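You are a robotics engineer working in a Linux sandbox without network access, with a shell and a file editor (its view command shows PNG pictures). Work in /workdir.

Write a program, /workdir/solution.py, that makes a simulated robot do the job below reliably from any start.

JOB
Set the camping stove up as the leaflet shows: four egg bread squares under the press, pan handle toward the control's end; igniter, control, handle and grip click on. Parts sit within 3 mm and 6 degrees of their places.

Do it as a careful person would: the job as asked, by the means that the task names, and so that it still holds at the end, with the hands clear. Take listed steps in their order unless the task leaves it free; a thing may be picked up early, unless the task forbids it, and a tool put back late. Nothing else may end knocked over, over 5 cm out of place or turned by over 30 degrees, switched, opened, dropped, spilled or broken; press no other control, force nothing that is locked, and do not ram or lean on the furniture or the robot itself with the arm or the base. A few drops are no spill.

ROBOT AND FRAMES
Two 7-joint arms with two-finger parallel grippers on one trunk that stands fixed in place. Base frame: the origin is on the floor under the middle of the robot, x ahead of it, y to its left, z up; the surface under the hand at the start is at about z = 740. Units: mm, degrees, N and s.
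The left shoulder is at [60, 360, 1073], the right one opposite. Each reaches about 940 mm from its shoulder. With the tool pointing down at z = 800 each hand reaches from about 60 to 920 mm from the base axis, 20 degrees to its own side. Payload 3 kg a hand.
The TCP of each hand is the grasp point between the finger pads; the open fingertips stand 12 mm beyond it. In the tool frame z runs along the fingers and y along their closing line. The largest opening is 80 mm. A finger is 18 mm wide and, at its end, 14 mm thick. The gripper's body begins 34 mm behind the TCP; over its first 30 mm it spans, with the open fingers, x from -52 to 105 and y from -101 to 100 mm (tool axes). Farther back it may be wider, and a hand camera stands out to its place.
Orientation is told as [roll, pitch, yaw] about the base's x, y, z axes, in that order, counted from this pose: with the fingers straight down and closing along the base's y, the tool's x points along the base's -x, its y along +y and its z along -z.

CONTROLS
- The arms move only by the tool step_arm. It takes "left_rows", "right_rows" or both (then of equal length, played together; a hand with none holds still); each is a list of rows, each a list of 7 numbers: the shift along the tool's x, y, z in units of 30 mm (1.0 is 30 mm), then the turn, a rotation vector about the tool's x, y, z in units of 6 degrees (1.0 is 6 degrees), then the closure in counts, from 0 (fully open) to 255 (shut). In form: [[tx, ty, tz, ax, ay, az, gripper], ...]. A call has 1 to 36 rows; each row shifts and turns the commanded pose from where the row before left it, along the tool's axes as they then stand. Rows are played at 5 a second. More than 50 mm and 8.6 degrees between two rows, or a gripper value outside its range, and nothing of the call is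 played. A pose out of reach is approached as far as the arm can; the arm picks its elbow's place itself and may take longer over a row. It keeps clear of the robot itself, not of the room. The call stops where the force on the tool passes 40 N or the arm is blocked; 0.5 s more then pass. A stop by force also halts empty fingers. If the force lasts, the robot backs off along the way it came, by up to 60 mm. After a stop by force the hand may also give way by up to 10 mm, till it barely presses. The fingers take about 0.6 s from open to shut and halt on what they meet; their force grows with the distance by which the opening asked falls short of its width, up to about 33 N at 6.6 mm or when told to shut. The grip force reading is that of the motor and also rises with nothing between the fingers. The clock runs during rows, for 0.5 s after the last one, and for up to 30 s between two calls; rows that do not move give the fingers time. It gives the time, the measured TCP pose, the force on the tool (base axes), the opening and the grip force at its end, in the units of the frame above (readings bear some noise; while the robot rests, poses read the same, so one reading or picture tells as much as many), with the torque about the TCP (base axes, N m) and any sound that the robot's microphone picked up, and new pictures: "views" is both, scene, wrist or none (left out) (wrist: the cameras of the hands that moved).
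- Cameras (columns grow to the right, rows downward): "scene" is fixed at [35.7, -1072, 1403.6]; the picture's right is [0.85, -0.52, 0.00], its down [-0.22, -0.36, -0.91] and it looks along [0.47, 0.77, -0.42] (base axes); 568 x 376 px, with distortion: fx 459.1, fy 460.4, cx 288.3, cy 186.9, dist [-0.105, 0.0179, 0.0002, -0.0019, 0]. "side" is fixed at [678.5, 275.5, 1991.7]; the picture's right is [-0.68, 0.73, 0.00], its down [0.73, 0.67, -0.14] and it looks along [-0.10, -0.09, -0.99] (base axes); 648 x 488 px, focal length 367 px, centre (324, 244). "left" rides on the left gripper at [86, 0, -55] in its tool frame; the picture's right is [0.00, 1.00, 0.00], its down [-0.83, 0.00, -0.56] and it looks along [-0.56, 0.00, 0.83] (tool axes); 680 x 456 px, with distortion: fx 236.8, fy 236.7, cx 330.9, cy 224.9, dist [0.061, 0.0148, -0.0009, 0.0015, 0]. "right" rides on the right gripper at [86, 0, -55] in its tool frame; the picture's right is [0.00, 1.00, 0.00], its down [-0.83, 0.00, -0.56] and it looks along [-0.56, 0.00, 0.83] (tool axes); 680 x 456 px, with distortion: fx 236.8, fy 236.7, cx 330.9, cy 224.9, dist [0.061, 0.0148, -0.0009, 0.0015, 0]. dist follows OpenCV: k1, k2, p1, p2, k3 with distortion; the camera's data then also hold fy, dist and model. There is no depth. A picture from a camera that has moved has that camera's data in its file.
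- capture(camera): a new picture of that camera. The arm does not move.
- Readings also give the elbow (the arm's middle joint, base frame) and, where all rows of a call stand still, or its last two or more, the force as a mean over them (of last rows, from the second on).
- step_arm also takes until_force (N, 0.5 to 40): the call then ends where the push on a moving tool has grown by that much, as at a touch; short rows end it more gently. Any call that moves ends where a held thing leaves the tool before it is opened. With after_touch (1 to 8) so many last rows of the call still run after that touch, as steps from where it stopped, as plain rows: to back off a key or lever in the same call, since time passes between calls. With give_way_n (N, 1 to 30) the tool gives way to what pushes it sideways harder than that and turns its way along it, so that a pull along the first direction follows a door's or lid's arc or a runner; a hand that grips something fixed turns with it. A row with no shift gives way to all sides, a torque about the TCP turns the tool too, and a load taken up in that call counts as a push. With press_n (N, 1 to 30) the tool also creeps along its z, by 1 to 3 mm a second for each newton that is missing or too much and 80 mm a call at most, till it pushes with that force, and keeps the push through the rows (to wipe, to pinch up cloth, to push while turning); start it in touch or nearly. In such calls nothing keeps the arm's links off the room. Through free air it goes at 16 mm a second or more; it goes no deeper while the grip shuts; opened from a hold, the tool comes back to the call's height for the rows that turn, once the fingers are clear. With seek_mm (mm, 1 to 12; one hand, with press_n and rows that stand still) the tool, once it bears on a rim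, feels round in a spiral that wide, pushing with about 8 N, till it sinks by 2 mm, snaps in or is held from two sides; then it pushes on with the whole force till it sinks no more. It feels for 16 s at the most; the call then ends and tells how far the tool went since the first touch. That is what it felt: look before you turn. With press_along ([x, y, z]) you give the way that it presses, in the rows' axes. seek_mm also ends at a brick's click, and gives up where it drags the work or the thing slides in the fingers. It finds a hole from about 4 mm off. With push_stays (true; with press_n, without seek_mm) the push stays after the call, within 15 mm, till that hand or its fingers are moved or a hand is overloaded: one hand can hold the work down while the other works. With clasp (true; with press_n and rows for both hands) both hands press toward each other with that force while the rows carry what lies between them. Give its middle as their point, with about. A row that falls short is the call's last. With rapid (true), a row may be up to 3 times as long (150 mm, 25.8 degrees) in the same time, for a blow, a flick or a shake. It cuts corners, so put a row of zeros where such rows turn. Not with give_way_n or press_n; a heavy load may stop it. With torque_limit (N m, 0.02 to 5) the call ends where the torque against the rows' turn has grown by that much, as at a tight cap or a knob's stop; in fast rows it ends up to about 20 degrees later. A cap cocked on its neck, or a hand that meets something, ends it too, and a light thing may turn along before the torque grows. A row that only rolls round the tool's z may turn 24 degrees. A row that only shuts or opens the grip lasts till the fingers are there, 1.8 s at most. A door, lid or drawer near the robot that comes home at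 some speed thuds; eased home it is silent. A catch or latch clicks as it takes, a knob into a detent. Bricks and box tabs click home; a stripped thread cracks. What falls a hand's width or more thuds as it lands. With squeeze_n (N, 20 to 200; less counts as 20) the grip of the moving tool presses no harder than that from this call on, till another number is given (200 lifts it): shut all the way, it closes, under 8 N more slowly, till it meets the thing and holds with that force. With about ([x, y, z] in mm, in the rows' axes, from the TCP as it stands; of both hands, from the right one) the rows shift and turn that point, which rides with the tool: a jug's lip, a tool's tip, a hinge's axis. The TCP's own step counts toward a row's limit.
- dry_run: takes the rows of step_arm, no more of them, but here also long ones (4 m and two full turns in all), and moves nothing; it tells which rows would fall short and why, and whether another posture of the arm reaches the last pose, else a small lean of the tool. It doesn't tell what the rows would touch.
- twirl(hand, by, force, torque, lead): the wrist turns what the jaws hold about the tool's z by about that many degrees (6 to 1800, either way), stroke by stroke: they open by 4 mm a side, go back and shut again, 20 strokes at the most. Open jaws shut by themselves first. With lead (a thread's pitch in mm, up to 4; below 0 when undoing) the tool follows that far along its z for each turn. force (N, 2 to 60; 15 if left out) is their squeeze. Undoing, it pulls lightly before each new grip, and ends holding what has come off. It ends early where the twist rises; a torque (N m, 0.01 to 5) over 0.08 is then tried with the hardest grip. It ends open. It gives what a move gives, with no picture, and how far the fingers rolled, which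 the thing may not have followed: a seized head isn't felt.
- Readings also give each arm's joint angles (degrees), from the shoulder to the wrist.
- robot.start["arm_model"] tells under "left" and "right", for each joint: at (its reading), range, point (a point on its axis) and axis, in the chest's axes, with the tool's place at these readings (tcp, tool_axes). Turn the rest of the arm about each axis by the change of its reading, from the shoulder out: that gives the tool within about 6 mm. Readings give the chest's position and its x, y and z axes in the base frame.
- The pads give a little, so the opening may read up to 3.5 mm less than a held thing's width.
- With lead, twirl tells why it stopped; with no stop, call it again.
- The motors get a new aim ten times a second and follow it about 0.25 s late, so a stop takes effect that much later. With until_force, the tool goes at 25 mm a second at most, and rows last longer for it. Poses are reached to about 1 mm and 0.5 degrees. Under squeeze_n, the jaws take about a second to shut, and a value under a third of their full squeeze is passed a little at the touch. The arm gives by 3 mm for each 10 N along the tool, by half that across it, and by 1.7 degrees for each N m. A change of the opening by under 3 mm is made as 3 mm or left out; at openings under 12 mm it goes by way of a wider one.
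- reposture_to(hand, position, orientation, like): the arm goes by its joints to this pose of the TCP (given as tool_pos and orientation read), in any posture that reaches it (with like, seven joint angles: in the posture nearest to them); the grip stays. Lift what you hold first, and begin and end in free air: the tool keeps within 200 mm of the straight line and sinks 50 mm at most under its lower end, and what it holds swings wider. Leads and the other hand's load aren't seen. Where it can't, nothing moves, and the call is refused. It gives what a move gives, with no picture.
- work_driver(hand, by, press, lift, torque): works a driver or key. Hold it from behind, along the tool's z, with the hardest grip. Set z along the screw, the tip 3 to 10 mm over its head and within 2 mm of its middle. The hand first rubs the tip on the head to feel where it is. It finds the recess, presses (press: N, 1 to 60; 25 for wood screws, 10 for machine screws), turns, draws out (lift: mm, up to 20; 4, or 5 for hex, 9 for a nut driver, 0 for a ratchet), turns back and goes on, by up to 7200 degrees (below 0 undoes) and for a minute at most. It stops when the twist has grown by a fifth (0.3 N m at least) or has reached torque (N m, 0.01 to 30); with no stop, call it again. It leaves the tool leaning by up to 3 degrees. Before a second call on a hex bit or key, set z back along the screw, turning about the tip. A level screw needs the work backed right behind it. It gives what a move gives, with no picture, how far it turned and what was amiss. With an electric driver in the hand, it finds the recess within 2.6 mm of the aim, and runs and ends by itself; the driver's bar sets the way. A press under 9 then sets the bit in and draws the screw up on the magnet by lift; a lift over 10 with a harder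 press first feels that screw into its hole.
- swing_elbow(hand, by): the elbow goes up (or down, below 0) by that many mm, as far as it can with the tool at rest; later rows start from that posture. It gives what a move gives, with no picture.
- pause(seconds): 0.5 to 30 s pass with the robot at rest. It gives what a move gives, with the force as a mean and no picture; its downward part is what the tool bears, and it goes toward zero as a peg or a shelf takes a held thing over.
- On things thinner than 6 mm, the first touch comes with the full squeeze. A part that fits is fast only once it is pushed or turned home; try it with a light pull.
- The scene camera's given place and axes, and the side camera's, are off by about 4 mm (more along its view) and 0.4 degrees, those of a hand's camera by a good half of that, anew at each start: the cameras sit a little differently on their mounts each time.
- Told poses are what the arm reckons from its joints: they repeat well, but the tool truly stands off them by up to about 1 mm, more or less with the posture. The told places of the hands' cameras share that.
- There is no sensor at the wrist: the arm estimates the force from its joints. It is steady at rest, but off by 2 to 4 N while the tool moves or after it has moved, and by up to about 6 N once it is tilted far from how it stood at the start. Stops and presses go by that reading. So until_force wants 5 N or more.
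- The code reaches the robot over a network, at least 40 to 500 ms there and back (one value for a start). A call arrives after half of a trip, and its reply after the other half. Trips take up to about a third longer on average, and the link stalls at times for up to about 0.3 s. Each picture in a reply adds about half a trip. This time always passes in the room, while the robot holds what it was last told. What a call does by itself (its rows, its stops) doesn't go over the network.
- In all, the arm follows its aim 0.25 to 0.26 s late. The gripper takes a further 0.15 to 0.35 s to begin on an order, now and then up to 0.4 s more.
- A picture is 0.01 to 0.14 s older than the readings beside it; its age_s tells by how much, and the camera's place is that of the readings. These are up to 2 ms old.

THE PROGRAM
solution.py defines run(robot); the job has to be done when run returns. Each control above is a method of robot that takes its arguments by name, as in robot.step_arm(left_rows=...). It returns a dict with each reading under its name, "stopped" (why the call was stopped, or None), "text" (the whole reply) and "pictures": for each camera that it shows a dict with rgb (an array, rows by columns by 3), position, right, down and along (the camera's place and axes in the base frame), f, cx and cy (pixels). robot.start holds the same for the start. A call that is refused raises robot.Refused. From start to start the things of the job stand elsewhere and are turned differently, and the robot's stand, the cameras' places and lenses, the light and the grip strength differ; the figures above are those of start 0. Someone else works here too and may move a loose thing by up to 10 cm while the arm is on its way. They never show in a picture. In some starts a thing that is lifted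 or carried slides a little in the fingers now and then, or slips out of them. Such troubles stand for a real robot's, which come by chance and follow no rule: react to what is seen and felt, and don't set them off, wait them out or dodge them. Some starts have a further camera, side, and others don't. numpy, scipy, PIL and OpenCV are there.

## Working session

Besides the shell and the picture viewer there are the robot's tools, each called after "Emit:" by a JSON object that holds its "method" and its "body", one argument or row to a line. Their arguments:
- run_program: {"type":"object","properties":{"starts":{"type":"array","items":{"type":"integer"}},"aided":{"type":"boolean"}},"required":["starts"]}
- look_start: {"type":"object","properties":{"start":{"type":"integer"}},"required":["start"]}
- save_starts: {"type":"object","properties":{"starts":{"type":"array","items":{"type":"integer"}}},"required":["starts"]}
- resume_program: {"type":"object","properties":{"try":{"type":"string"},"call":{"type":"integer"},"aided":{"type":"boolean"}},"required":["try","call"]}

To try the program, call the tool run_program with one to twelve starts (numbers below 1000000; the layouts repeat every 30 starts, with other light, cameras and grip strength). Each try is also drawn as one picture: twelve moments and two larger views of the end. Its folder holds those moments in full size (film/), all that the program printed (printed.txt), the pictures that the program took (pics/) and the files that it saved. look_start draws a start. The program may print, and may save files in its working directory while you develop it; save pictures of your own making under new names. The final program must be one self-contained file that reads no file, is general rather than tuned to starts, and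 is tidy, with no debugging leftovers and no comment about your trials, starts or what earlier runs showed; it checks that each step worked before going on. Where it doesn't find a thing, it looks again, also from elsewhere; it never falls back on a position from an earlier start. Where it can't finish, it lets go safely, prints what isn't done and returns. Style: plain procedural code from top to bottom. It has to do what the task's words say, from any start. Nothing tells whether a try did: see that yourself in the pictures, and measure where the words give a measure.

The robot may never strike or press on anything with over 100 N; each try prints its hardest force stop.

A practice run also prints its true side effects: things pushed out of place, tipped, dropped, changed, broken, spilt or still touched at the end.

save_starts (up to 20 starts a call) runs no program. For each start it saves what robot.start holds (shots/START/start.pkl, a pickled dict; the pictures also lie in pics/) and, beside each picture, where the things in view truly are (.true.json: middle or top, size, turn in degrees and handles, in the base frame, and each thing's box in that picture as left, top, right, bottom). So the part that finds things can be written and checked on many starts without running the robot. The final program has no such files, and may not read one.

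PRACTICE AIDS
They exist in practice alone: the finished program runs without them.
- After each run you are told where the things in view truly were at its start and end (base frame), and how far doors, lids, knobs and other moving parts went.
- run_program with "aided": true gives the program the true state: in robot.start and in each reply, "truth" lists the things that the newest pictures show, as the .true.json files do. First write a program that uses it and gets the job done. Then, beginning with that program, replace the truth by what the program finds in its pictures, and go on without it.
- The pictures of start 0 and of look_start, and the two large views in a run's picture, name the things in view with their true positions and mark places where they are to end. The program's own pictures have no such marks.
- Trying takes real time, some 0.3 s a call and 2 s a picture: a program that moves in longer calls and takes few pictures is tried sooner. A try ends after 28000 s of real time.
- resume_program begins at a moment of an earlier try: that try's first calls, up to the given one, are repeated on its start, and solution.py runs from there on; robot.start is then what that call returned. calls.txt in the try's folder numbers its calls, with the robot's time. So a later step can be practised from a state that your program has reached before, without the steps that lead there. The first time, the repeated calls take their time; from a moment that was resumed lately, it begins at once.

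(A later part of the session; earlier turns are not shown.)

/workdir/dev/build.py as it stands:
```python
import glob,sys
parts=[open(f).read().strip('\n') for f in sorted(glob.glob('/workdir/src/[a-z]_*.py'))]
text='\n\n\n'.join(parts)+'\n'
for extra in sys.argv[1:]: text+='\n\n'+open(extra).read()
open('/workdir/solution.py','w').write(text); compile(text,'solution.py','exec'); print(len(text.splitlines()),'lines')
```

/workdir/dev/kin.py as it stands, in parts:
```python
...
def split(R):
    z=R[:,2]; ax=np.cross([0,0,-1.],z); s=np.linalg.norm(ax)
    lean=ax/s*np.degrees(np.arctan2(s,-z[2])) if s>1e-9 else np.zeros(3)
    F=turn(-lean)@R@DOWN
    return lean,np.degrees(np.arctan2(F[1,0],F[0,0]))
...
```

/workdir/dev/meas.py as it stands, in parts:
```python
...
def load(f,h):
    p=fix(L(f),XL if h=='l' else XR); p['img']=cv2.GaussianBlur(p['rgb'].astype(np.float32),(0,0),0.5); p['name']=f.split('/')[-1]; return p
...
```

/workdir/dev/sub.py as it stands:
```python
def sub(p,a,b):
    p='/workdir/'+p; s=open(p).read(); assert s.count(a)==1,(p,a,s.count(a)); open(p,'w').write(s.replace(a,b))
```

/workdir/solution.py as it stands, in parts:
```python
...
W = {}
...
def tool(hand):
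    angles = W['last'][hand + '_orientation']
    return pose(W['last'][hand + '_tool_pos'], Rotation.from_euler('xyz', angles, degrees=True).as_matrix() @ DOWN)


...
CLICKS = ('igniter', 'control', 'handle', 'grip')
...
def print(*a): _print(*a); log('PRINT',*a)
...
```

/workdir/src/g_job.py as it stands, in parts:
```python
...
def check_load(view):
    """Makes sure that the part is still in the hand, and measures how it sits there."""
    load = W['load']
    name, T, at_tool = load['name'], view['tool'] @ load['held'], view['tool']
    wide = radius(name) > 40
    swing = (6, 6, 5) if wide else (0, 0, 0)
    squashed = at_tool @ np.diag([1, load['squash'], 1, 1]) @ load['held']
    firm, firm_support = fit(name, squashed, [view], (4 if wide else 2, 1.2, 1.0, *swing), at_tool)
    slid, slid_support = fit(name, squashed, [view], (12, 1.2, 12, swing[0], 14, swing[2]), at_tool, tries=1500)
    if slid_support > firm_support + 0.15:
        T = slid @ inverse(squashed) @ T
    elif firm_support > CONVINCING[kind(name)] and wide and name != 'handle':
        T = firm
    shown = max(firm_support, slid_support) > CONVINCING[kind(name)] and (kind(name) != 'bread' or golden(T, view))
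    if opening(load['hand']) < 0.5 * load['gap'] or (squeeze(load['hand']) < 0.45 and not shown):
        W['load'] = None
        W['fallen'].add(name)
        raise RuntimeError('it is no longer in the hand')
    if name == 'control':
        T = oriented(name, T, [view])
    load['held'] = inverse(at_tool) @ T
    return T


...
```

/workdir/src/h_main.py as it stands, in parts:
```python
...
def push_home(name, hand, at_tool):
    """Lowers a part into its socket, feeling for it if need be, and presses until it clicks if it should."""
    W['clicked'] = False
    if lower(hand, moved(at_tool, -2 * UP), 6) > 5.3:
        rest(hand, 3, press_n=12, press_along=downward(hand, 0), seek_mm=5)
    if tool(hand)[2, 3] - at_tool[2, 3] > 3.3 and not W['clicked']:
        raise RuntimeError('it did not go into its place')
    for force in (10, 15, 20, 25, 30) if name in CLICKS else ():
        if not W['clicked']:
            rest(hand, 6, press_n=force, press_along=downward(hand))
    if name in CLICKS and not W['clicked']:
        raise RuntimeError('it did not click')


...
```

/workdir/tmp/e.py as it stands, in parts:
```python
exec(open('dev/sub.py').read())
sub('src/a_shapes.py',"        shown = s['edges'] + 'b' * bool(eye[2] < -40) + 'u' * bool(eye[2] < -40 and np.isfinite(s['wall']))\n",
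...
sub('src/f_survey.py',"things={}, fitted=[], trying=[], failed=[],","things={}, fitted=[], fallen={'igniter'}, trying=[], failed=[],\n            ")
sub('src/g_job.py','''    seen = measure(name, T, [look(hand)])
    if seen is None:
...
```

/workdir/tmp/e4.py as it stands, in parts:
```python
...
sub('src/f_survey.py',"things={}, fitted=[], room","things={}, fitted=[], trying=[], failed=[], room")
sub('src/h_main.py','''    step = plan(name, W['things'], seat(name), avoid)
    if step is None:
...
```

```bash
cd /workdir; python3 - <<'E'
exec(open('dev/sub.py').read())
sub('src/h_main.py',"    if tool(hand)[2, 3] - at_tool[2, 3] > 3.3 and not W['clicked']:","    if tool(hand)[2, 3] - at_tool[2, 3] > (6.5 if name in CLICKS else 3.3) and not W['clicked']:")
sub('src/g_job.py',"    if slid_support > firm_support + 0.15:\n","""    # Little shows of the igniter and the handle, so edges behind them can pass for a slide.
    if slid_support - firm_support > (max(0.15, 0.9 * firm_support) if name in ('igniter', 'handle') else 0.11):
""")
E
python3 dev/build.py; python3 -m pyflakes solution.py 2>&1 | head; ls runs/043_start39 | grep -v pkl; head -c 600 runs/043_start39/calls.txt; cat runs/043_start39/printed.txt | tail -3 | cut -c1-200; ls runs/043_start39/film | head -30
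```

```text
1997 lines
python3.13: No module named pyflakes
calls.txt
film
film.png
log.txt
pics
printed.txt
solution.py
1 2.2 s step_arm
2 4.0 s step_arm
3 4.8 s step_arm
4 7.5 s step_arm
5 7.6 s capture
6 10.1 s step_arm
7 10.2 s capture
8 13.1 s step_arm
9 13.2 s capture
10 15.7 s step_arm
11 15.8 s capture
12 18.5 s step_arm
13 21.1 s step_arm
14 21.9 s step_arm
15 24.1 s step_arm
16 26.1 s step_arm
17 26.2 s capture
18 28.9 s step_arm
19 29.0 s capture
20 31.5 s step_arm
21 31.6 s capture
22 45.7 s step_arm
23 48.8 s step_arm
24 51.6 s step_arm
25 53.0 s reposture_to
26 55.8 s step_arm
27 55.9 s capture
28 57.7 s step_arm
29 59.0 s step_arm
30 59.1 s capture
31 60.6 s step_arm
32 63.0 s step_arm
33 64.2 s shandle: it is no longer in the hand
The stove is set up.
TRUE MISFIT bowl 0.5, base 1.0, ring 1.0, cover 1.0, stand 1.5/1, pan 1.5/1, bread 1.8/1, bread 1.7/1, bread 3.0/1, bread 1.2/0, press 2.0/1, igniter 0.6, control 0.5/0, handle 2.7/2, grip 2.0
00_0s.png
01_58s.png
02_106s.png
03_171s.png
04_270s.png
05_425s.png
06_602s.png
07_781s.png
08_963s.png
09_1190s.png
10_1466s.png
11_1664s.png
```

```bash
cd /workdir; python3 - <<'E'
import ast,re
t=open('solution.py').read(); tree=ast.parse(t)
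names=[n.name for n in tree.body if isinstance(n,ast.FunctionDef)]+[x.id for n in tree.body if isinstance(n,ast.Assign) for tg in n.targets for x in ast.walk(tg) if isinstance(x,ast.Name)]
print('unused',[n for n in names if len(re.findall(r'\b'+n+r'\b',t))<2], 'dups',[n for n in set(names) if names.count(n)>1])
print([l for l in t.split('\n') if re.search(r'open\(|truth|pickle|import ',l)])
E
cat > dev/judge.py <<'E'
"""stdin: lines 'START <the truly-at-the-end text>'; prints misfits in the stove's frame."""
import re,sys,numpy as np
N={'camping stove':'stove','drip bowl':'bowl','burner base':'base','flame ring':'ring','flame cover':'cover','pot stand':'stand','griddle pan':'pan','egg bread square':'bread','bread press':'press','igniter':'igniter','gas control':'control','griddle handle':'handle','press grip':'grip'}
Z=dict(bowl=805,base=813,ring=825,cover=833,stand=824,pan=864,bread=861,press=887,igniter=814,control=809,handle=878,grip=905)
PER=dict(pan=360,handle=360,control=360,stand=90,press=90,bread=90)
R=lambda a: np.array([[np.cos(np.radians(a)),-np.sin(np.radians(a))],[np.sin(np.radians(a)),np.cos(np.radians(a))]])
for line in sys.stdin:
    if not line.strip(): continue
    P=[]
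    for item in line.split(None,1)[1].split(';'):
        w=item.split(); n=w[0]; x,y,z,a=map(float,w[1:5])
        P.append((n,np.array([x,y])-R(a)@{'stove':(0,7),'pan':(16.5,0),'handle':(51.5,0)}.get(n,(0,0)),z,a))
    _,s,_,sa=next(p for p in P if p[0]=='stove'); out=[]
    for n,p,z,a in P:
        if n=='stove': continue
        xy=R(-sa)@(p-s)-dict(igniter=(-30,-40),control=(88,-55),handle=(70,0)).get(n,(-30,0))
        if n=='bread': xy=abs(xy)-37.6
        per=PER.get(n); out.append(f"{n} {np.hypot(*xy):.1f}"+(f"/{(a-sa+per/2)%per-per/2:.0f}" if per else '')+(f" dz{z-Z[n]:.0f}" if abs(z-Z[n])>1 else ''))
    print(line.split()[0],', '.join(out))
E
cp solution.py keep/solution044.py
```

```text
unused ['run'] dups []
['import contextlib', 'import itertools', 'import cv2', 'import numpy as np', 'from numpy.linalg import inv as inverse', 'from scipy.spatial import KDTree', 'from scipy.spatial.transform import Rotation']
```

Emit:
{"method": "run_program", "body": {
  "starts": [20,21,22,23]
}}

```text
start 20: the program ran to its end; ended at 1744 s after 999 calls; force stops 0; side effects: none; picture: runs/044_start20/film.png
truly, at the start (base frame, mm): camping stove middle [646.0, 55.0, 778.0], turned -88.0 degrees; drip bowl middle [642.0, 521.0, 747.0], turned -164.0 degrees; burner base middle [826.0, -288.0, 751.0], turned 111.0 degrees; flame ring middle [695.0, -301.0, 745.0], turned -6.0 degrees; flame cover middle [509.0, -200.0, 747.0], turned 132.0 degrees; pot stand middle [910.0, 522.0, 763.0], turned -112.0 degrees; griddle pan middle [555.0, 323.0, 756.0], turned 179.0 degrees; egg bread square middle [717.0, 263.0, 749.0], turned -55.0 degrees; egg bread square middle [807.0, 71.0, 749.0], turned -96.0 degrees; egg bread square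 middle [796.0, -6.0, 749.0], turned 155.0 degrees; egg bread square middle [802.0, -93.0, 749.0], turned -35.0 degrees; bread press middle [880.0, 319.0, 757.0], turned -97.0 degrees; igniter middle [509.0, 49.0, 747.0], turned 99.0 degrees; gas control middle [688.0, -156.0, 750.0], turned -165.0 degrees; griddle handle middle [451.0, -79.0, 748.0], turned 153.0 degrees; press grip middle [769.0, -173.0, 753.0], turned 64.0 degrees
truly, at the end (base frame, mm): camping stove middle [646.0, 55.0, 778.0], turned -88.0 degrees; drip bowl middle [639.0, 85.0, 805.0], turned 153.0 degrees; burner base middle [638.0, 85.0, 813.0], turned -162.0 degrees; flame ring middle [638.0, 85.0, 825.0], turned -105.0 degrees; flame cover middle [638.0, 84.0, 833.0], turned 104.0 degrees; pot stand middle [639.0, 84.0, 824.0], turned 2.0 degrees; griddle pan middle [639.0, 70.0, 864.0], turned -88.0 degrees; egg bread square middle [599.0, 121.0, 861.0], turned -88.0 degrees; egg bread square middle [674.0, 125.0, 861.0], turned 92.0 degrees; egg bread square middle [606.0, 47.0, 861.0], turned 92.0 degrees; egg bread square middle [802.0, -93.0, 749.0], turned -35.0 degrees; bread press middle [880.0, 319.0, 757.0], turned -97.0 degrees; igniter middle [598.0, 84.0, 814.0], turned 27.0 degrees; gas control middle [587.0, -35.0, 809.0], turned -87.0 degrees; griddle handle middle [645.0, -65.0, 878.0], turned -87.0 degrees; press grip middle [769.0, -173.0, 753.0], turned 64.0 degrees
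handle: it is no longer in the hand
bread 3: the fingers met something on their way down
bread 3: no hand can get at it
bread 3: no hand can get at it
bread 3: no hand can get at it
bread 3: no hand can get at it
bread 3: no hand can get at it
bread 3: no hand can get at it
bread 3: no hand can get at it
bread 3: no hand can get at it
bread 3: no hand can get at it
bread 3: no hand can get at it
bread 3: no hand can get at it
bread 3: no hand can get at it
bread 3: no hand can get at it
bread 3: no hand can get at it
bread 3: no hand can get at it
bread 3: no hand can get at it
bread 3: no hand can get at it
Not done: bread 3, bread 4, press, grip

start 21: the program ran to its end; ended at 990 s after 546 calls; force stops 0; side effects: none; picture: runs/044_start21/film.png
truly, at the start (base frame, mm): camping stove middle [647.0, -46.0, 778.0], turned -87.0 degrees; drip bowl middle [539.0, 414.0, 747.0], turned -48.0 degrees; burner base middle [429.0, -321.0, 751.0], turned -111.0 degrees; flame ring middle [443.0, -57.0, 745.0], turned -82.0 degrees; flame cover middle [728.0, -229.0, 747.0], turned -1.0 degrees; pot stand middle [837.0, 421.0, 763.0], turned -7.0 degrees; griddle pan middle [622.0, 193.0, 756.0], turned -8.0 degrees; egg bread square middle [802.0, 31.0, 749.0], turned -98.0 degrees; egg bread square middle [795.0, -71.0, 749.0], turned 168.0 degrees; egg bread square middle [847.0, -391.0, 749.0], turned -145.0 degrees; egg bread square middle [804.0, -157.0, 749.0], turned -101.0 degrees; bread press middle [817.0, 252.0, 757.0], turned -96.0 degrees; igniter middle [493.0, 3.0, 747.0], turned 143.0 degrees; gas control middle [639.0, -246.0, 750.0], turned 178.0 degrees; griddle handle middle [410.0, -167.0, 748.0], turned -177.0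 degrees; press grip middle [711.0, -349.0, 753.0], turned -85.0 degrees
truly, at the end (base frame, mm): camping stove middle [647.0, -46.0, 778.0], turned -87.0 degrees; drip bowl middle [639.0, -17.0, 805.0], turned -120.0 degrees; burner base middle [639.0, -17.0, 813.0], turned -138.0 degrees; flame ring middle [640.0, -17.0, 825.0], turned -94.0 degrees; flame cover middle [641.0, -17.0, 833.0], turned 18.0 degrees; pot stand middle [640.0, -18.0, 824.0], turned 93.0 degrees; griddle pan middle [640.0, -33.0, 864.0], turned -87.0 degrees; egg bread square middle [603.0, -55.0, 861.0], turned 3.0 degrees; egg bread square middle [600.0, 20.0, 861.0], turned -177.0 degrees; egg bread square middle [679.0, -52.0, 861.0], turned 3.0 degrees; egg bread square middle [675.0, 23.0, 861.0], turned -87.0 degrees; bread press middle [639.0, -16.0, 887.0], turned -87.0 degrees; igniter middle [599.0, -18.0, 814.0], turned -61.0 degrees; gas control middle [589.0, -137.0, 809.0], turned -88.0 degrees; griddle handle middle [650.0, -168.0, 878.0], turned -85.0 degrees; press grip middle [639.0, -16.0, 905.0], turned -112.0 degrees
igniter: it is no longer where it was
The stove is set up.

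start 22: the program ran to its end; ended at 1059 s after 555 calls; force stops 0; side effects: none; picture: runs/044_start22/film.png
truly, at the start (base frame, mm): camping stove middle [650.0, 13.0, 778.0], turned -90.0 degrees; drip bowl middle [591.0, 478.0, 747.0], turned -118.0 degrees; burner base middle [795.0, -237.0, 751.0], turned 36.0 degrees; flame ring middle [433.0, -193.0, 745.0], turned 92.0 degrees; flame cover middle [725.0, -333.0, 747.0], turned 20.0 degrees; pot stand middle [867.0, 452.0, 763.0], turned 147.0 degrees; griddle pan middle [626.0, 260.0, 756.0], turned -1.0 degrees; egg bread square middle [802.0, 125.0, 749.0], turned -84.0 degrees; egg bread square middle [808.0, 37.0, 749.0], turned -89.0 degrees; egg bread square middle [804.0, -38.0, 749.0], turned -92.0 degrees; egg bread square middle [802.0, -109.0, 749.0], turned -97.0 degrees; bread press middle [843.0, 256.0, 757.0], turned -79.0 degrees; igniter middle [536.0, -201.0, 747.0], turned 117.0 degrees; gas control middle [599.0, -256.0, 750.0], turned 8.0 degrees; griddle handle middle [478.0, -81.0, 748.0], turned 46.0 degrees; press grip middle [681.0, -194.0, 753.0], turned 52.0 degrees
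truly, at the end (base frame, mm): camping stove middle [650.0, 13.0, 778.0], turned -90.0 degrees; drip bowl middle [644.0, 43.0, 805.0], turned 167.0 degrees; burner base middle [644.0, 43.0, 813.0], turned -9.0 degrees; flame ring middle [644.0, 43.0, 825.0], turned 17.0 degrees; flame cover middle [644.0, 43.0, 833.0], turned -85.0 degrees; pot stand middle [644.0, 43.0, 824.0], turned 0.0 degrees; griddle pan middle [643.0, 27.0, 864.0], turned -90.0 degrees; egg bread square middle [680.0, 5.0, 861.0], turned 90.0 degrees; egg bread square middle [606.0, 82.0, 861.0], turned 0.0 degrees; egg bread square middle [681.0, 80.0, 861.0], turned 0.0 degrees; egg bread square middle [607.0, 7.0, 861.0], turned 0.0 degrees; bread press middle [644.0, 44.0, 887.0], turned 90.0 degrees; igniter middle [603.0, 43.0, 814.0], turned 21.0 degrees; gas control middle [588.0, -75.0, 809.0], turned -90.0 degrees; griddle handle middle [643.0, -108.0, 878.0], turned -90.0 degrees; press grip middle [644.0, 44.0, 905.0], turned 97.0 degrees
The stove is set up.

start 23: the program ran to its end; ended at 1124 s after 616 calls; force stops 2, the hardest at 40 N; side effects: none; picture: runs/044_start23/film.png
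truly, at the start (base frame, mm): camping stove middle [653.0, 44.0, 778.0], turned -86.0 degrees; drip bowl middle [619.0, 547.0, 747.0], turned 53.0 degrees; burner base middle [405.0, -201.0, 751.0], turned 51.0 degrees; flame ring middle [638.0, -196.0, 745.0], turned 108.0 degrees; flame cover middle [773.0, -301.0, 747.0], turned 90.0 degrees; pot stand middle [832.0, 519.0, 763.0], turned -82.0 degrees; griddle pan middle [532.0, 290.0, 756.0], turned -3.0 degrees; egg bread square middle [809.0, 176.0, 749.0], turned -81.0 degrees; egg bread square middle [800.0, 101.0, 749.0], turned -93.0 degrees; egg bread square middle [804.0, 18.0, 749.0], turned -77.0 degrees; egg bread square middle [740.0, -135.0, 749.0], turned -85.0 degrees; bread press middle [750.0, 327.0, 757.0], turned -111.0 degrees; igniter middle [462.0, 128.0, 747.0], turned -155.0 degrees; gas control middle [640.0, -114.0, 750.0], turned 89.0 degrees; griddle handle middle [466.0, -9.0, 748.0], turned -134.0 degrees; press grip middle [869.0, -306.0, 753.0], turned -12.0 degrees
truly, at the end (base frame, mm): camping stove middle [653.0, 44.0, 778.0], turned -86.0 degrees; drip bowl middle [644.0, 74.0, 805.0], turned -3.0 degrees; burner base middle [644.0, 73.0, 813.0], turned 85.0 degrees; flame ring middle [645.0, 74.0, 825.0], turned -54.0 degrees; flame cover middle [645.0, 73.0, 833.0], turned -27.0 degrees; pot stand middle [644.0, 74.0, 824.0], turned 4.0 degrees; griddle pan middle [645.0, 59.0, 864.0], turned -86.0 degrees; egg bread square middle [683.0, 39.0, 861.0], turned 94.0 degrees; egg bread square middle [680.0, 114.0, 861.0], turned 3.0 degrees; egg bread square middle [610.0, 34.0, 861.0], turned -176.0 degrees; egg bread square middle [605.0, 110.0, 861.0], turned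 -176.0 degrees; bread press middle [645.0, 74.0, 887.0], turned -176.0 degrees; igniter middle [604.0, 71.0, 814.0], turned 31.0 degrees; gas control middle [596.0, -47.0, 809.0], turned -85.0 degrees; griddle handle middle [654.0, -76.0, 878.0], turned -86.0 degrees; press grip middle [645.0, 74.0, 905.0], turned 172.0 degrees
The stove is set up.
```

```bash
cd /workdir; python3 dev/judge.py <<'E'
21 stove 647 -46 778 -87; bowl 639 -17 805 0; base 639 -17 813 0; ring 640 -17 825 0; cover 641 -17 833 0; stand 640 -18 824 93; pan 640 -33 864 -87; bread 603 -55 861 3; bread 600 20 861 -177; bread 679 -52 861 3; bread 675 23 861 -87; press 639 -16 887 -87; igniter 599 -18 814 0; control 589 -137 809 -88; handle 650 -168 878 -85; grip 639 -16 905 0
22 stove 650 13 778 -90; bowl 644 43 805 0; base 644 43 813 0; ring 644 43 825 0; cover 644 43 833 0; stand 644 43 824 0; pan 643 27 864 -90; bread 680 5 861 90; bread 606 82 861 0; bread 681 80 861 0; bread 607 7 861 0; press 644 44 887 90; igniter 603 43 814 0; control 588 -75 809 -90; handle 643 -108 878 -90; grip 644 44 905 0
23 stove 653 44 778 -86; bowl 644 74 805 0; base 644 73 813 0; ring 645 74 825 0; cover 645 73 833 0; stand 644 74 824 4; pan 645 59 864 -86; bread 683 39 861 94; bread 680 114 861 3; bread 610 34 861 -176; bread 605 110 861 -176; press 645 74 887 -176; igniter 604 71 814 0; control 596 -47 809 -85; handle 654 -76 878 -86; grip 645 74 905 0
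E
ls runs/044_start20/pics | wc -l; ls runs/044_start20/pics | sed -n '1,6p'; grep -n capture runs/044_start20/calls.txt | awk '{print $1,$2}' | tr '\n' ' ' | cut -c1-1500
```

```text
21 bowl 0.8, base 0.8, ring 1.7, cover 2.6, stand 2.2/0, pan 0.7/0, bread 0.9/0, bread 1.4/0, bread 1.0/0, bread 1.0/0, press 0.7/0, igniter 0.7, control 0.7/-1, handle 1.9/2, grip 0.7
22 bowl 1.0, base 1.0, ring 1.0, cover 1.0, stand 1.0/0, pan 0.5/0, bread 0.7/0, bread 1.5/0, bread 0.7/0, bread 2.3/0, press 1.4/0, igniter 0.0, control 0.0/0, handle 0.5/0, grip 1.4
23 bowl 0.6, base 0.4, ring 1.2, cover 1.2, stand 0.6/0, pan 2.0/0, bread 1.1/0, bread 1.3/-1, bread 1.2/0, bread 2.1/0, press 1.2/0, igniter 0.4, control 1.7/1, handle 1.8/0, grip 1.2
456
000_left.json
000_left.png
000_right.json
000_right.png
000_scene.json
000_scene.png
5:5 7.2 7:7 9.7 9:9 12.7 11:11 15.2 17:17 25.5 19:19 28.1 21:21 30.6 29:29 59.3 34:34 66.3 38:38 73.2 43:43 79.8 47:47 86.8 52:52 93.5 56:56 99.3 61:61 106.0 66:66 114.2 71:71 120.9 73:73 123.1 91:91 155.0 96:96 162.0 100:100 167.9 111:111 196.9 116:116 203.6 118:118 206.4 123:123 213.2 134:134 241.7 142:142 251.1 148:148 260.3 153:153 267.0 166:166 296.9 173:173 305.6 181:181 321.5 186:186 328.2 197:197 352.9 202:202 359.6 206:206 367.0 211:211 374.0 219:219 392.4 224:224 399.6 227:227 405.1 232:232 411.9 236:236 418.3 241:241 425.3 244:244 430.8 249:249 437.2 253:253 443.1 258:258 450.2 261:261 455.2 266:266 462.1 277:277 488.8 282:282 495.5 286:286 503.3 291:291 510.1 295:295 515.9 300:300 522.4 303:303 528.1 309:309 536.7 320:320 561.5 325:325 567.9 328:328 571.1 339:339 588.8 341:341 591.4 343:343 594.3 345:345 596.9 351:351 607.9 353:353 610.5 355:355 613.0 361:361 630.5 366:366 636.9 384:384 677.0 389:389 683.3 392:392 690.2 397:397 697.0 400:400 702.9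 405:405 709.4 416:416 733.7 421:421 740.4 424:424 745.9 432:432 760.2 447:447 802.7 464:464 836.4 477:477 858.0 483:483 867.0 491:491 876.4 494:494 880.5 499:499 887.0 506:506 897.1 511:511 904.5 518:518 913.0 521:521 917.1 524:524 920.8 529:529 927.3 536:536 937.6 544:544 949.8 554:554 968.7 562:562 978.1 567:567 987.7 572:572 994.4 585:585 1014.9 587:587 1017.4 589:589 1020.3 591:591 1022.9 597:597 1033.4 599:599 1035.9 601:601 1038.5 607:607 1053.7 609:609 1056.2 611:611 1059.2 613:613 1061.7 620:620 1072.8 622:622 10
```

View /workdir/runs/044_start20/film.png

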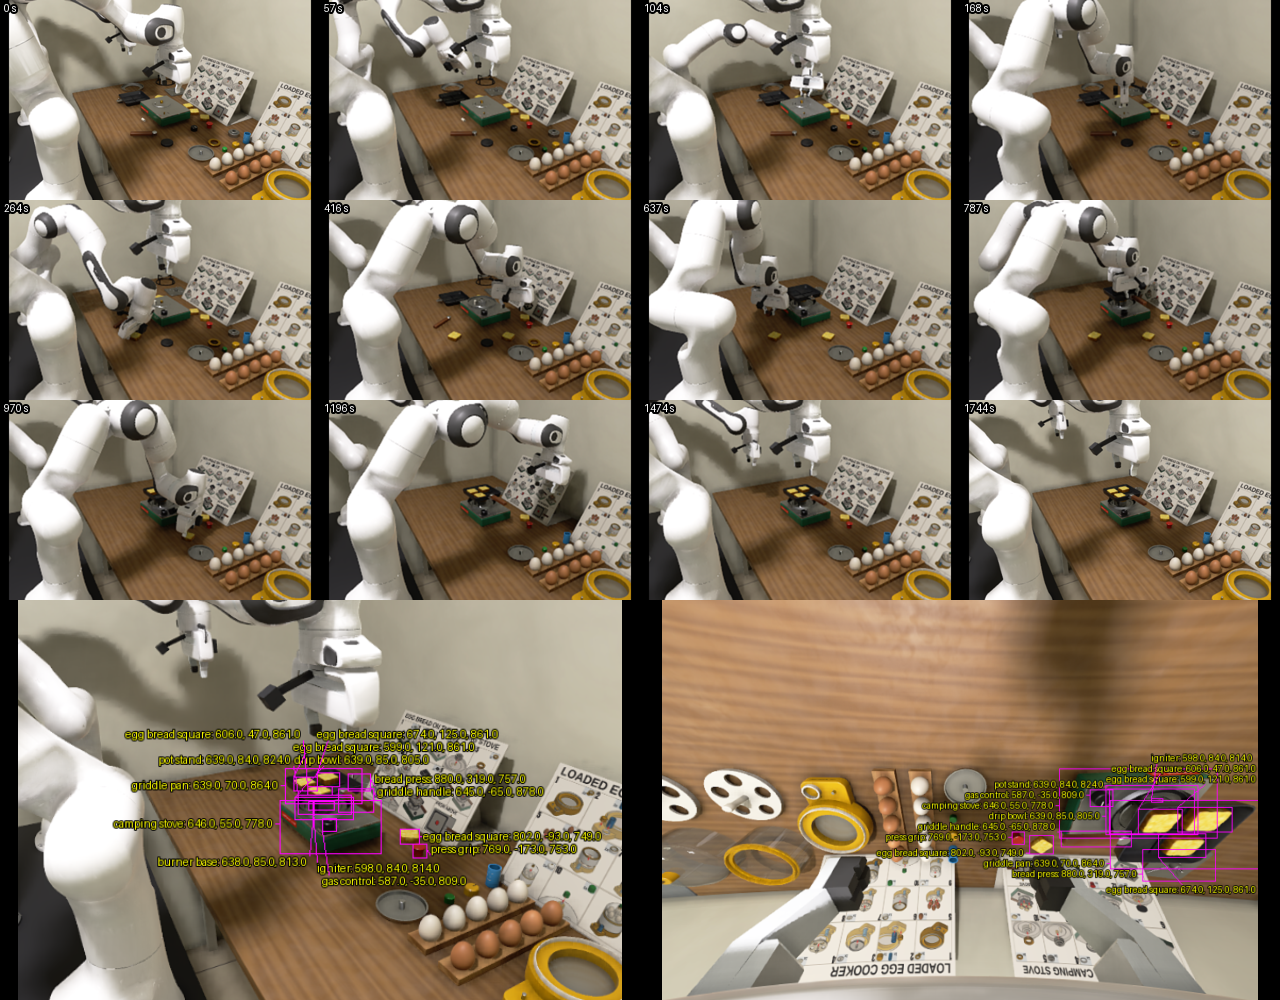

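```bash
cd /workdir; sed -n '500,586p' runs/044_start20/calls.txt | awk '{printf "%s:%s:%s ",$1,$2,substr($4,1,4)}'; echo; ls runs/044_start20/pics | grep png | awk -F_ '{print $1"_"$2}' | sed -n '86,100p' | tr '\n' ' '; cat runs/044_start20/pics/$(ls runs/044_start20/pics | grep json | sed -n '92p') | cut -c1-700
```

```text
500:888.3:step 501:889.5:step 502:890.9:step 503:893.1:step 504:895.1:step 505:897.0:step 506:897.1:capt 507:898.8:step 508:901.2:step 509:903.6:step 510:904.5:swin 511:904.5:capt 512:906.0:step 513:908.2:step 514:909.1:step 515:910.3:step 516:911.3:step 517:912.9:step 518:913.0:capt 519:915.6:step 520:917.0:step 521:917.1:capt 522:918.2:step 523:920.7:step 524:920.8:capt 525:922.3:step 526:924.7:step 527:925.7:step 528:927.3:step 529:927.3:capt 530:928.7:step 531:929.9:step 532:931.2:step 533:933.6:step 534:935.6:step 535:937.6:step 536:937.6:capt 537:938.5:step 538:940.7:step 539:942.7:step 540:944.1:step 541:946.3:step 542:947.6:step 543:949.6:step 544:949.8:capt 545:952.8:step 546:954.0:repo 547:956.4:step 548:958.8:step 549:960.1:step 550:962.7:step 551:965.1:step 552:966.2:repo 553:968.6:step 554:968.7:capt 555:970.2:step 556:972.5:step 557:973.7:step 558:974.7:step 559:975.5:step 560:976.4:step 561:978.0:step 562:978.1:capt 563:981.1:step 564:983.9:step 565:985.0:repo 566:987.6:step 567:987.7:capt 568:989.2:step 569:991.6:step 570:992.8:step 571:994.3:step 572:994.4:capt 573:995.9:step 574:997.1:step 575:998.5:step 576:999.9:step 577:1000.7:step 578:1002.3:step 579:1004.9:step 580:1007.5:step 581:1009.8:step 582:1010.6:step 583:1012.8:step 584:1014.8:step 585:1014.9:capt 586:1017.3:step 
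389_left.png 391_left.png 398_right.png 400_right.png 402_right.png 408_right.png 414_right.png 433_left.png 438_left.png 441_left.png 446_left.png 449_left.png 455_left.png 466_right.png 471_right.png {"position": [375.7, 7.1, 868.2], "right": [-0.6368, 0.7709, 0.0009], "down": [0.675, 0.557, 0.4838], "along": [0.3725, 0.3087, -0.8751], "f": 236.8, "cx": 330.9, "cy": 224.9, "fy": 236.7, "dist": [0.061, 0.0148, -0.0009, 0.0015, 0], "model": "radial", "age_s": 0.084}
```

```bash
cd /workdir; ls runs/044_start20/pics | grep png | awk -F_ '$1>=560 && $1<=625' | tr '\n' ' '; python3 - <<'E'
import glob,json,cv2,numpy as np
fs=[f for f in sorted(glob.glob('runs/044_start20/pics/*.png')) if 540<=int(f.split('/')[-1][:3])<=600]
for f in fs:
    j=json.load(open(f[:-4]+'.json')); print(f[-14:],j['position'],j['along'],j['right'])
E
```

```text
560_left.png 565_left.png 572_left.png 575_left.png 579_left.png 584_left.png 591_left.png 599_left.png 609_right.png 618_right.png 623_right.png s/545_left.png [651.5, 218.6, 870.6] [0.4022, 0.2707, -0.8746] [-0.5576, 0.8302, 0.0005]
s/548_left.png [520.2, 114.3, 983.1] [0.4904, 0.0185, -0.8714] [-0.0364, 0.9993, 0.0008]
s/553_left.png [520.4, 113.9, 982.9] [0.4902, 0.0183, -0.8715] [-0.0372, 0.9993, 0.0001]
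s/560_left.png [512.2, 130.6, 976.1] [0.5596, 0.0273, -0.8284] [-0.0362, 0.9993, 0.0085]
s/565_left.png [362.8, -14.5, 871.2] [0.2385, -0.4247, -0.8734] [0.8717, 0.49, -0.0002]
s/572_left.png [361.9, -12.9, 871.2] [0.2421, -0.4225, -0.8734] [0.8673, 0.4977, -0.0003]
s/575_left.png [424.6, 32.3, 982.6] [0.3748, -0.3245, -0.8685] [0.6556, 0.7552, 0.0008]
s/579_left.png [592.2, 117.2, 981.8] [0.4879, 0.0183, -0.8727] [-0.0356, 0.9994, 0.0011]
s/584_left.png [593.9, 117.5, 991.1] [0.4539, 0.0138, -0.8909] [-0.0346, 0.9994, -0.0021]
s/591_left.png [587.9, 133.8, 976.1] [0.5563, 0.0258, -0.8306] [-0.0357, 0.9993, 0.0071]
s/599_left.png [682.8, 210.9, 975.8] [0.0193, -0.5637, -0.8257] [0.9993, 0.038, -0.0025]
```

```bash
cd /workdir; python3 - <<'E'
import glob,json,cv2,numpy as np
fs=[f for f in sorted(glob.glob('runs/044_start20/pics/*.png'),key=lambda f:int(f.split('/')[-1].split('_')[0])) if not f.split('/')[-1].startswith('000')]
caps=[l.split() for l in open('runs/044_start20/calls.txt') if 'capture' in l]
print(len(fs),len(caps))
sel=[]
for f,c in zip(fs,caps):
    if 900<float(c[1])<1030:
        j=json.load(open(f[:-4]+'.json')); print(c[0],c[1],f[-14:],j['position'],j['along'],j['right']); sel.append((c[0],f))
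d=dict(sel)
ims=[cv2.resize(cv2.imread(d[k])[90:400,150:530],None,fx=1.6,fy=1.6) for k in ('567','572')]
cv2.imwrite('tmp/a.png',np.hstack(ims))
E
```

```text
224 224
511 904.5 s/565_left.png [362.8, -14.5, 871.2] [0.2385, -0.4247, -0.8734] [0.8717, 0.49, -0.0002]
518 913.0 s/572_left.png [361.9, -12.9, 871.2] [0.2421, -0.4225, -0.8734] [0.8673, 0.4977, -0.0003]
521 917.1 s/575_left.png [424.6, 32.3, 982.6] [0.3748, -0.3245, -0.8685] [0.6556, 0.7552, 0.0008]
524 920.8 s/579_left.png [592.2, 117.2, 981.8] [0.4879, 0.0183, -0.8727] [-0.0356, 0.9994, 0.0011]
529 927.3 s/584_left.png [593.9, 117.5, 991.1] [0.4539, 0.0138, -0.8909] [-0.0346, 0.9994, -0.0021]
536 937.6 s/591_left.png [587.9, 133.8, 976.1] [0.5563, 0.0258, -0.8306] [-0.0357, 0.9993, 0.0071]
544 949.8 s/599_left.png [682.8, 210.9, 975.8] [0.0193, -0.5637, -0.8257] [0.9993, 0.038, -0.0025]
554 968.7 /609_right.png [579.0, -134.7, 870.5] [0.2411, -0.4258, -0.8722] [0.8669, 0.4986, -0.0037]
562 978.1 /618_right.png [579.3, -134.9, 871.5] [0.2503, -0.4179, -0.8734] [0.8589, 0.5122, 0.001]
567 987.7 /623_right.png [608.9, -32.9, 984.2] [-0.0185, 0.4847, -0.8745] [-0.9993, -0.0381, 0.0001]
572 994.4 /628_right.png [609.0, -32.3, 983.4] [-0.0145, 0.4922, -0.8703] [-0.9993, -0.0374, -0.0045]
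585 1014.9 s/641_left.png [494.4, 330.8, 1088.8] [0.2784, -0.0021, -0.9605] [0.0036, 1.0, -0.0011]
587 1017.4 s/643_left.png [665.5, 330.3, 1069.7] [0.407, 0.0047, -0.9135] [-0.0024, 1.0, 0.0042]
589 1020.3 s/645_left.png [646.6, 91.2, 1072.3] [0.375, -0.0048, -0.9271] [0.0037, 1.0, -0.0037]
591 1022.9 s/648_left.png [472.2, 89.6, 1086.1] [0.3157, 0.003, -0.9489] [-0.0004, 1.0, 0.003]
```

View /workdir/tmp/a.png

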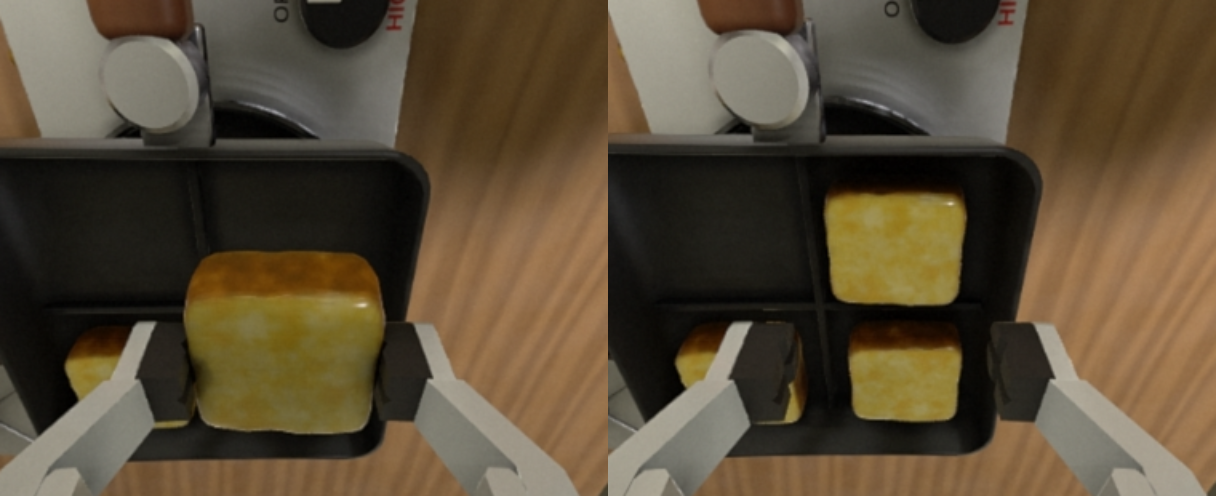

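```bash
cd /workdir; cat > solution.py <<'E'
import numpy as np, cv2
def run(robot):
    s=robot.start
    print(s['stopped'], s['right_tool_pos'], s['right_orientation'], s['right_force'], s['right_finger_gap'], s['right_elbow'], s['right_joint angles'])
    r=robot.capture(camera='right'); cv2.imwrite('mine_right.png', r['pictures']['right']['rgb'][...,::-1])
    r=robot.capture(camera='scene'); cv2.imwrite('mine_scene.png', r['pictures']['scene']['rgb'][...,::-1])
    while r['right_tool_pos'][2]>872.5:
        z=r['right_tool_pos'][2]
        r=robot.step_arm(right_rows=[[0,0,min(4,z-871)/30,0,0,0,0],[0]*7],until_force=6)
        print(r['stopped'], r['right_tool_pos'], r['right_force'])
        if z-r['right_tool_pos'][2]<0.5: break
E
```

```text
(no output)
```

Emit:
{"method": "resume_program", "body": {
  "try": "044_start20",
  "call": 576,
  "aided": true
}}

```text
start 20: the program crashed; ended at 1000 s after 2 calls; force stops 0; side effects: none; picture: runs/045_start20/film.png
truly, at the start (base frame, mm): camping stove middle [646.0, 55.0, 778.0], turned -88.0 degrees; drip bowl middle [642.0, 521.0, 747.0], turned -164.0 degrees; burner base middle [826.0, -288.0, 751.0], turned 111.0 degrees; flame ring middle [695.0, -301.0, 745.0], turned -6.0 degrees; flame cover middle [509.0, -200.0, 747.0], turned 132.0 degrees; pot stand middle [910.0, 522.0, 763.0], turned -112.0 degrees; griddle pan middle [555.0, 323.0, 756.0], turned 179.0 degrees; egg bread square middle [717.0, 263.0, 749.0], turned -55.0 degrees; egg bread square middle [807.0, 71.0, 749.0], turned -96.0 degrees; egg bread square middle [796.0, -6.0, 749.0], turned 155.0 degrees; egg bread square middle [802.0, -93.0, 749.0], turned -35.0 degrees; bread press middle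 [880.0, 319.0, 757.0], turned -97.0 degrees; igniter middle [509.0, 49.0, 747.0], turned 99.0 degrees; gas control middle [688.0, -156.0, 750.0], turned -165.0 degrees; griddle handle middle [451.0, -79.0, 748.0], turned 153.0 degrees; press grip middle [769.0, -173.0, 753.0], turned 64.0 degrees
truly, at the end (base frame, mm): camping stove middle [646.0, 55.0, 778.0], turned -88.0 degrees; drip bowl middle [639.0, 85.0, 805.0], turned 153.0 degrees; burner base middle [638.0, 85.0, 813.0], turned -162.0 degrees; flame ring middle [638.0, 85.0, 825.0], turned -105.0 degrees; flame cover middle [638.0, 84.0, 833.0], turned 104.0 degrees; pot stand middle [639.0, 84.0, 824.0], turned 2.0 degrees; griddle pan middle [639.0, 70.0, 864.0], turned -88.0 degrees; egg bread square middle [599.0, 121.0, 861.0], turned -88.0 degrees; egg bread square middle [674.0, 125.0, 861.0], turned 92.0 degrees; egg bread square middle [606.0, 47.0, 861.0], turned 92.0 degrees; egg bread square middle [802.0, -93.0, 749.0], turned -35.0 degrees; bread press middle [880.0, 319.0, 757.0], turned -97.0 degrees; igniter middle [598.0, 84.0, 814.0], turned 27.0 degrees; gas control middle [587.0, -35.0, 809.0], turned -87.0 degrees; griddle handle middle [645.0, -65.0, 878.0], turned -87.0 degrees; press grip middle [769.0, -173.0, 753.0], turned 64.0 degrees
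stopped in row 4 (right hand): the force on the tool changed by as much as was asked; the commanded pose now lies on the row's line, as far along as the tool got [593.8, 46.2, 888.1] [0.0, 0.2, 92.1] [1.8, -2.0, -1.8] 80.0 [271.9, -237.9, 1289.0] [25.2, 34.2, 13.8, 98.5, -10.5, 48.6, -48.5]
Traceback (most recent call last):
  File "solution.py", line 7, in run
    while r['right_tool_pos'][2]>872.5:
          ~^^^^^^^^^^^^^^^^^^
KeyError: 'right_tool_pos'
```

```bash
cd /workdir; python3 dev/build.py; ls runs | tail -2
```

```text
1997 lines
044_start23
045_start20
```

```bash
cd /workdir; cat > solution.py <<'E'
def run(robot):
    r=robot.start
    while r['right_tool_pos'][2]>872.5:
        z=r['right_tool_pos'][2]
        r=robot.step_arm(right_rows=[[0,0,min(4,z-871)/30,0,0,0,0],[0]*7],until_force=6)
        print(str(r['stopped'])[:30], r['right_tool_pos'], r['right_force'])
        if z-r['right_tool_pos'][2]<0.5: break
E
```

```text
(no output)
```

Emit:
{"method": "resume_program", "body": {
  "try": "044_start20",
  "call": 576,
  "aided": true
}}

```text
start 20: the program ran to its end; ended at 1004 s after 4 calls; force stops 0; side effects: none; picture: runs/046_start20/film.png
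truly, at the start (base frame, mm): camping stove middle [646.0, 55.0, 778.0], turned -88.0 degrees; drip bowl middle [642.0, 521.0, 747.0], turned -164.0 degrees; burner base middle [826.0, -288.0, 751.0], turned 111.0 degrees; flame ring middle [695.0, -301.0, 745.0], turned -6.0 degrees; flame cover middle [509.0, -200.0, 747.0], turned 132.0 degrees; pot stand middle [910.0, 522.0, 763.0], turned -112.0 degrees; griddle pan middle [555.0, 323.0, 756.0], turned 179.0 degrees; egg bread square middle [717.0, 263.0, 749.0], turned -55.0 degrees; egg bread square middle [807.0, 71.0, 749.0], turned -96.0 degrees; egg bread square middle [796.0, -6.0, 749.0], turned 155.0 degrees; egg bread square middle [802.0, -93.0, 749.0], turned -35.0 degrees; bread press middle [880.0, 319.0, 757.0], turned -97.0 degrees; igniter middle [509.0, 49.0, 747.0], turned 99.0 degrees; gas control middle [688.0, -156.0, 750.0], turned -165.0 degrees; griddle handle middle [451.0, -79.0, 748.0], turned 153.0 degrees; press grip middle [769.0, -173.0, 753.0], turned 64.0 degrees
truly, at the end (base frame, mm): camping stove middle [646.0, 55.0, 778.0], turned -88.0 degrees; drip bowl middle [639.0, 85.0, 805.0], turned 153.0 degrees; burner base middle [638.0, 85.0, 813.0], turned -162.0 degrees; pot stand middle [639.0, 84.0, 824.0], turned 2.0 degrees; griddle pan middle [639.0, 70.0, 864.0], turned -88.0 degrees; egg bread square middle [599.0, 121.0, 861.0], turned -88.0 degrees; egg bread square middle [674.0, 125.0, 861.0], turned 92.0 degrees; egg bread square middle [606.0, 47.0, 861.0], turned 92.0 degrees; egg bread square middle [802.0, -93.0, 749.0], turned -35.0 degrees; bread press middle [880.0, 319.0, 757.0], turned -97.0 degrees; igniter middle [598.0, 84.0, 814.0], turned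 27.0 degrees; gas control middle [587.0, -35.0, 809.0], turned -87.0 degrees; griddle handle middle [645.0, -65.0, 878.0], turned -87.0 degrees; press grip middle [769.0, -173.0, 753.0], turned 64.0 degrees; camping stove leaflet middle [949.0, 0.0, 873.0], turned -90.0 degrees; water dish middle [595.0, -335.0, 751.0], turned -90.0 degrees
None [593.9, 46.1, 885.0] [3.2, -2.1, -1.2]
None [593.5, 46.4, 880.7] [3.1, -3.1, -0.4]
None [593.8, 46.0, 876.9] [4.1, -1.5, 0.9]
None [593.9, 46.3, 872.4] [0.2, -1.6, -1.2]
```

```bash
cd /workdir; python3 dev/build.py
```

```text
1997 lines
```

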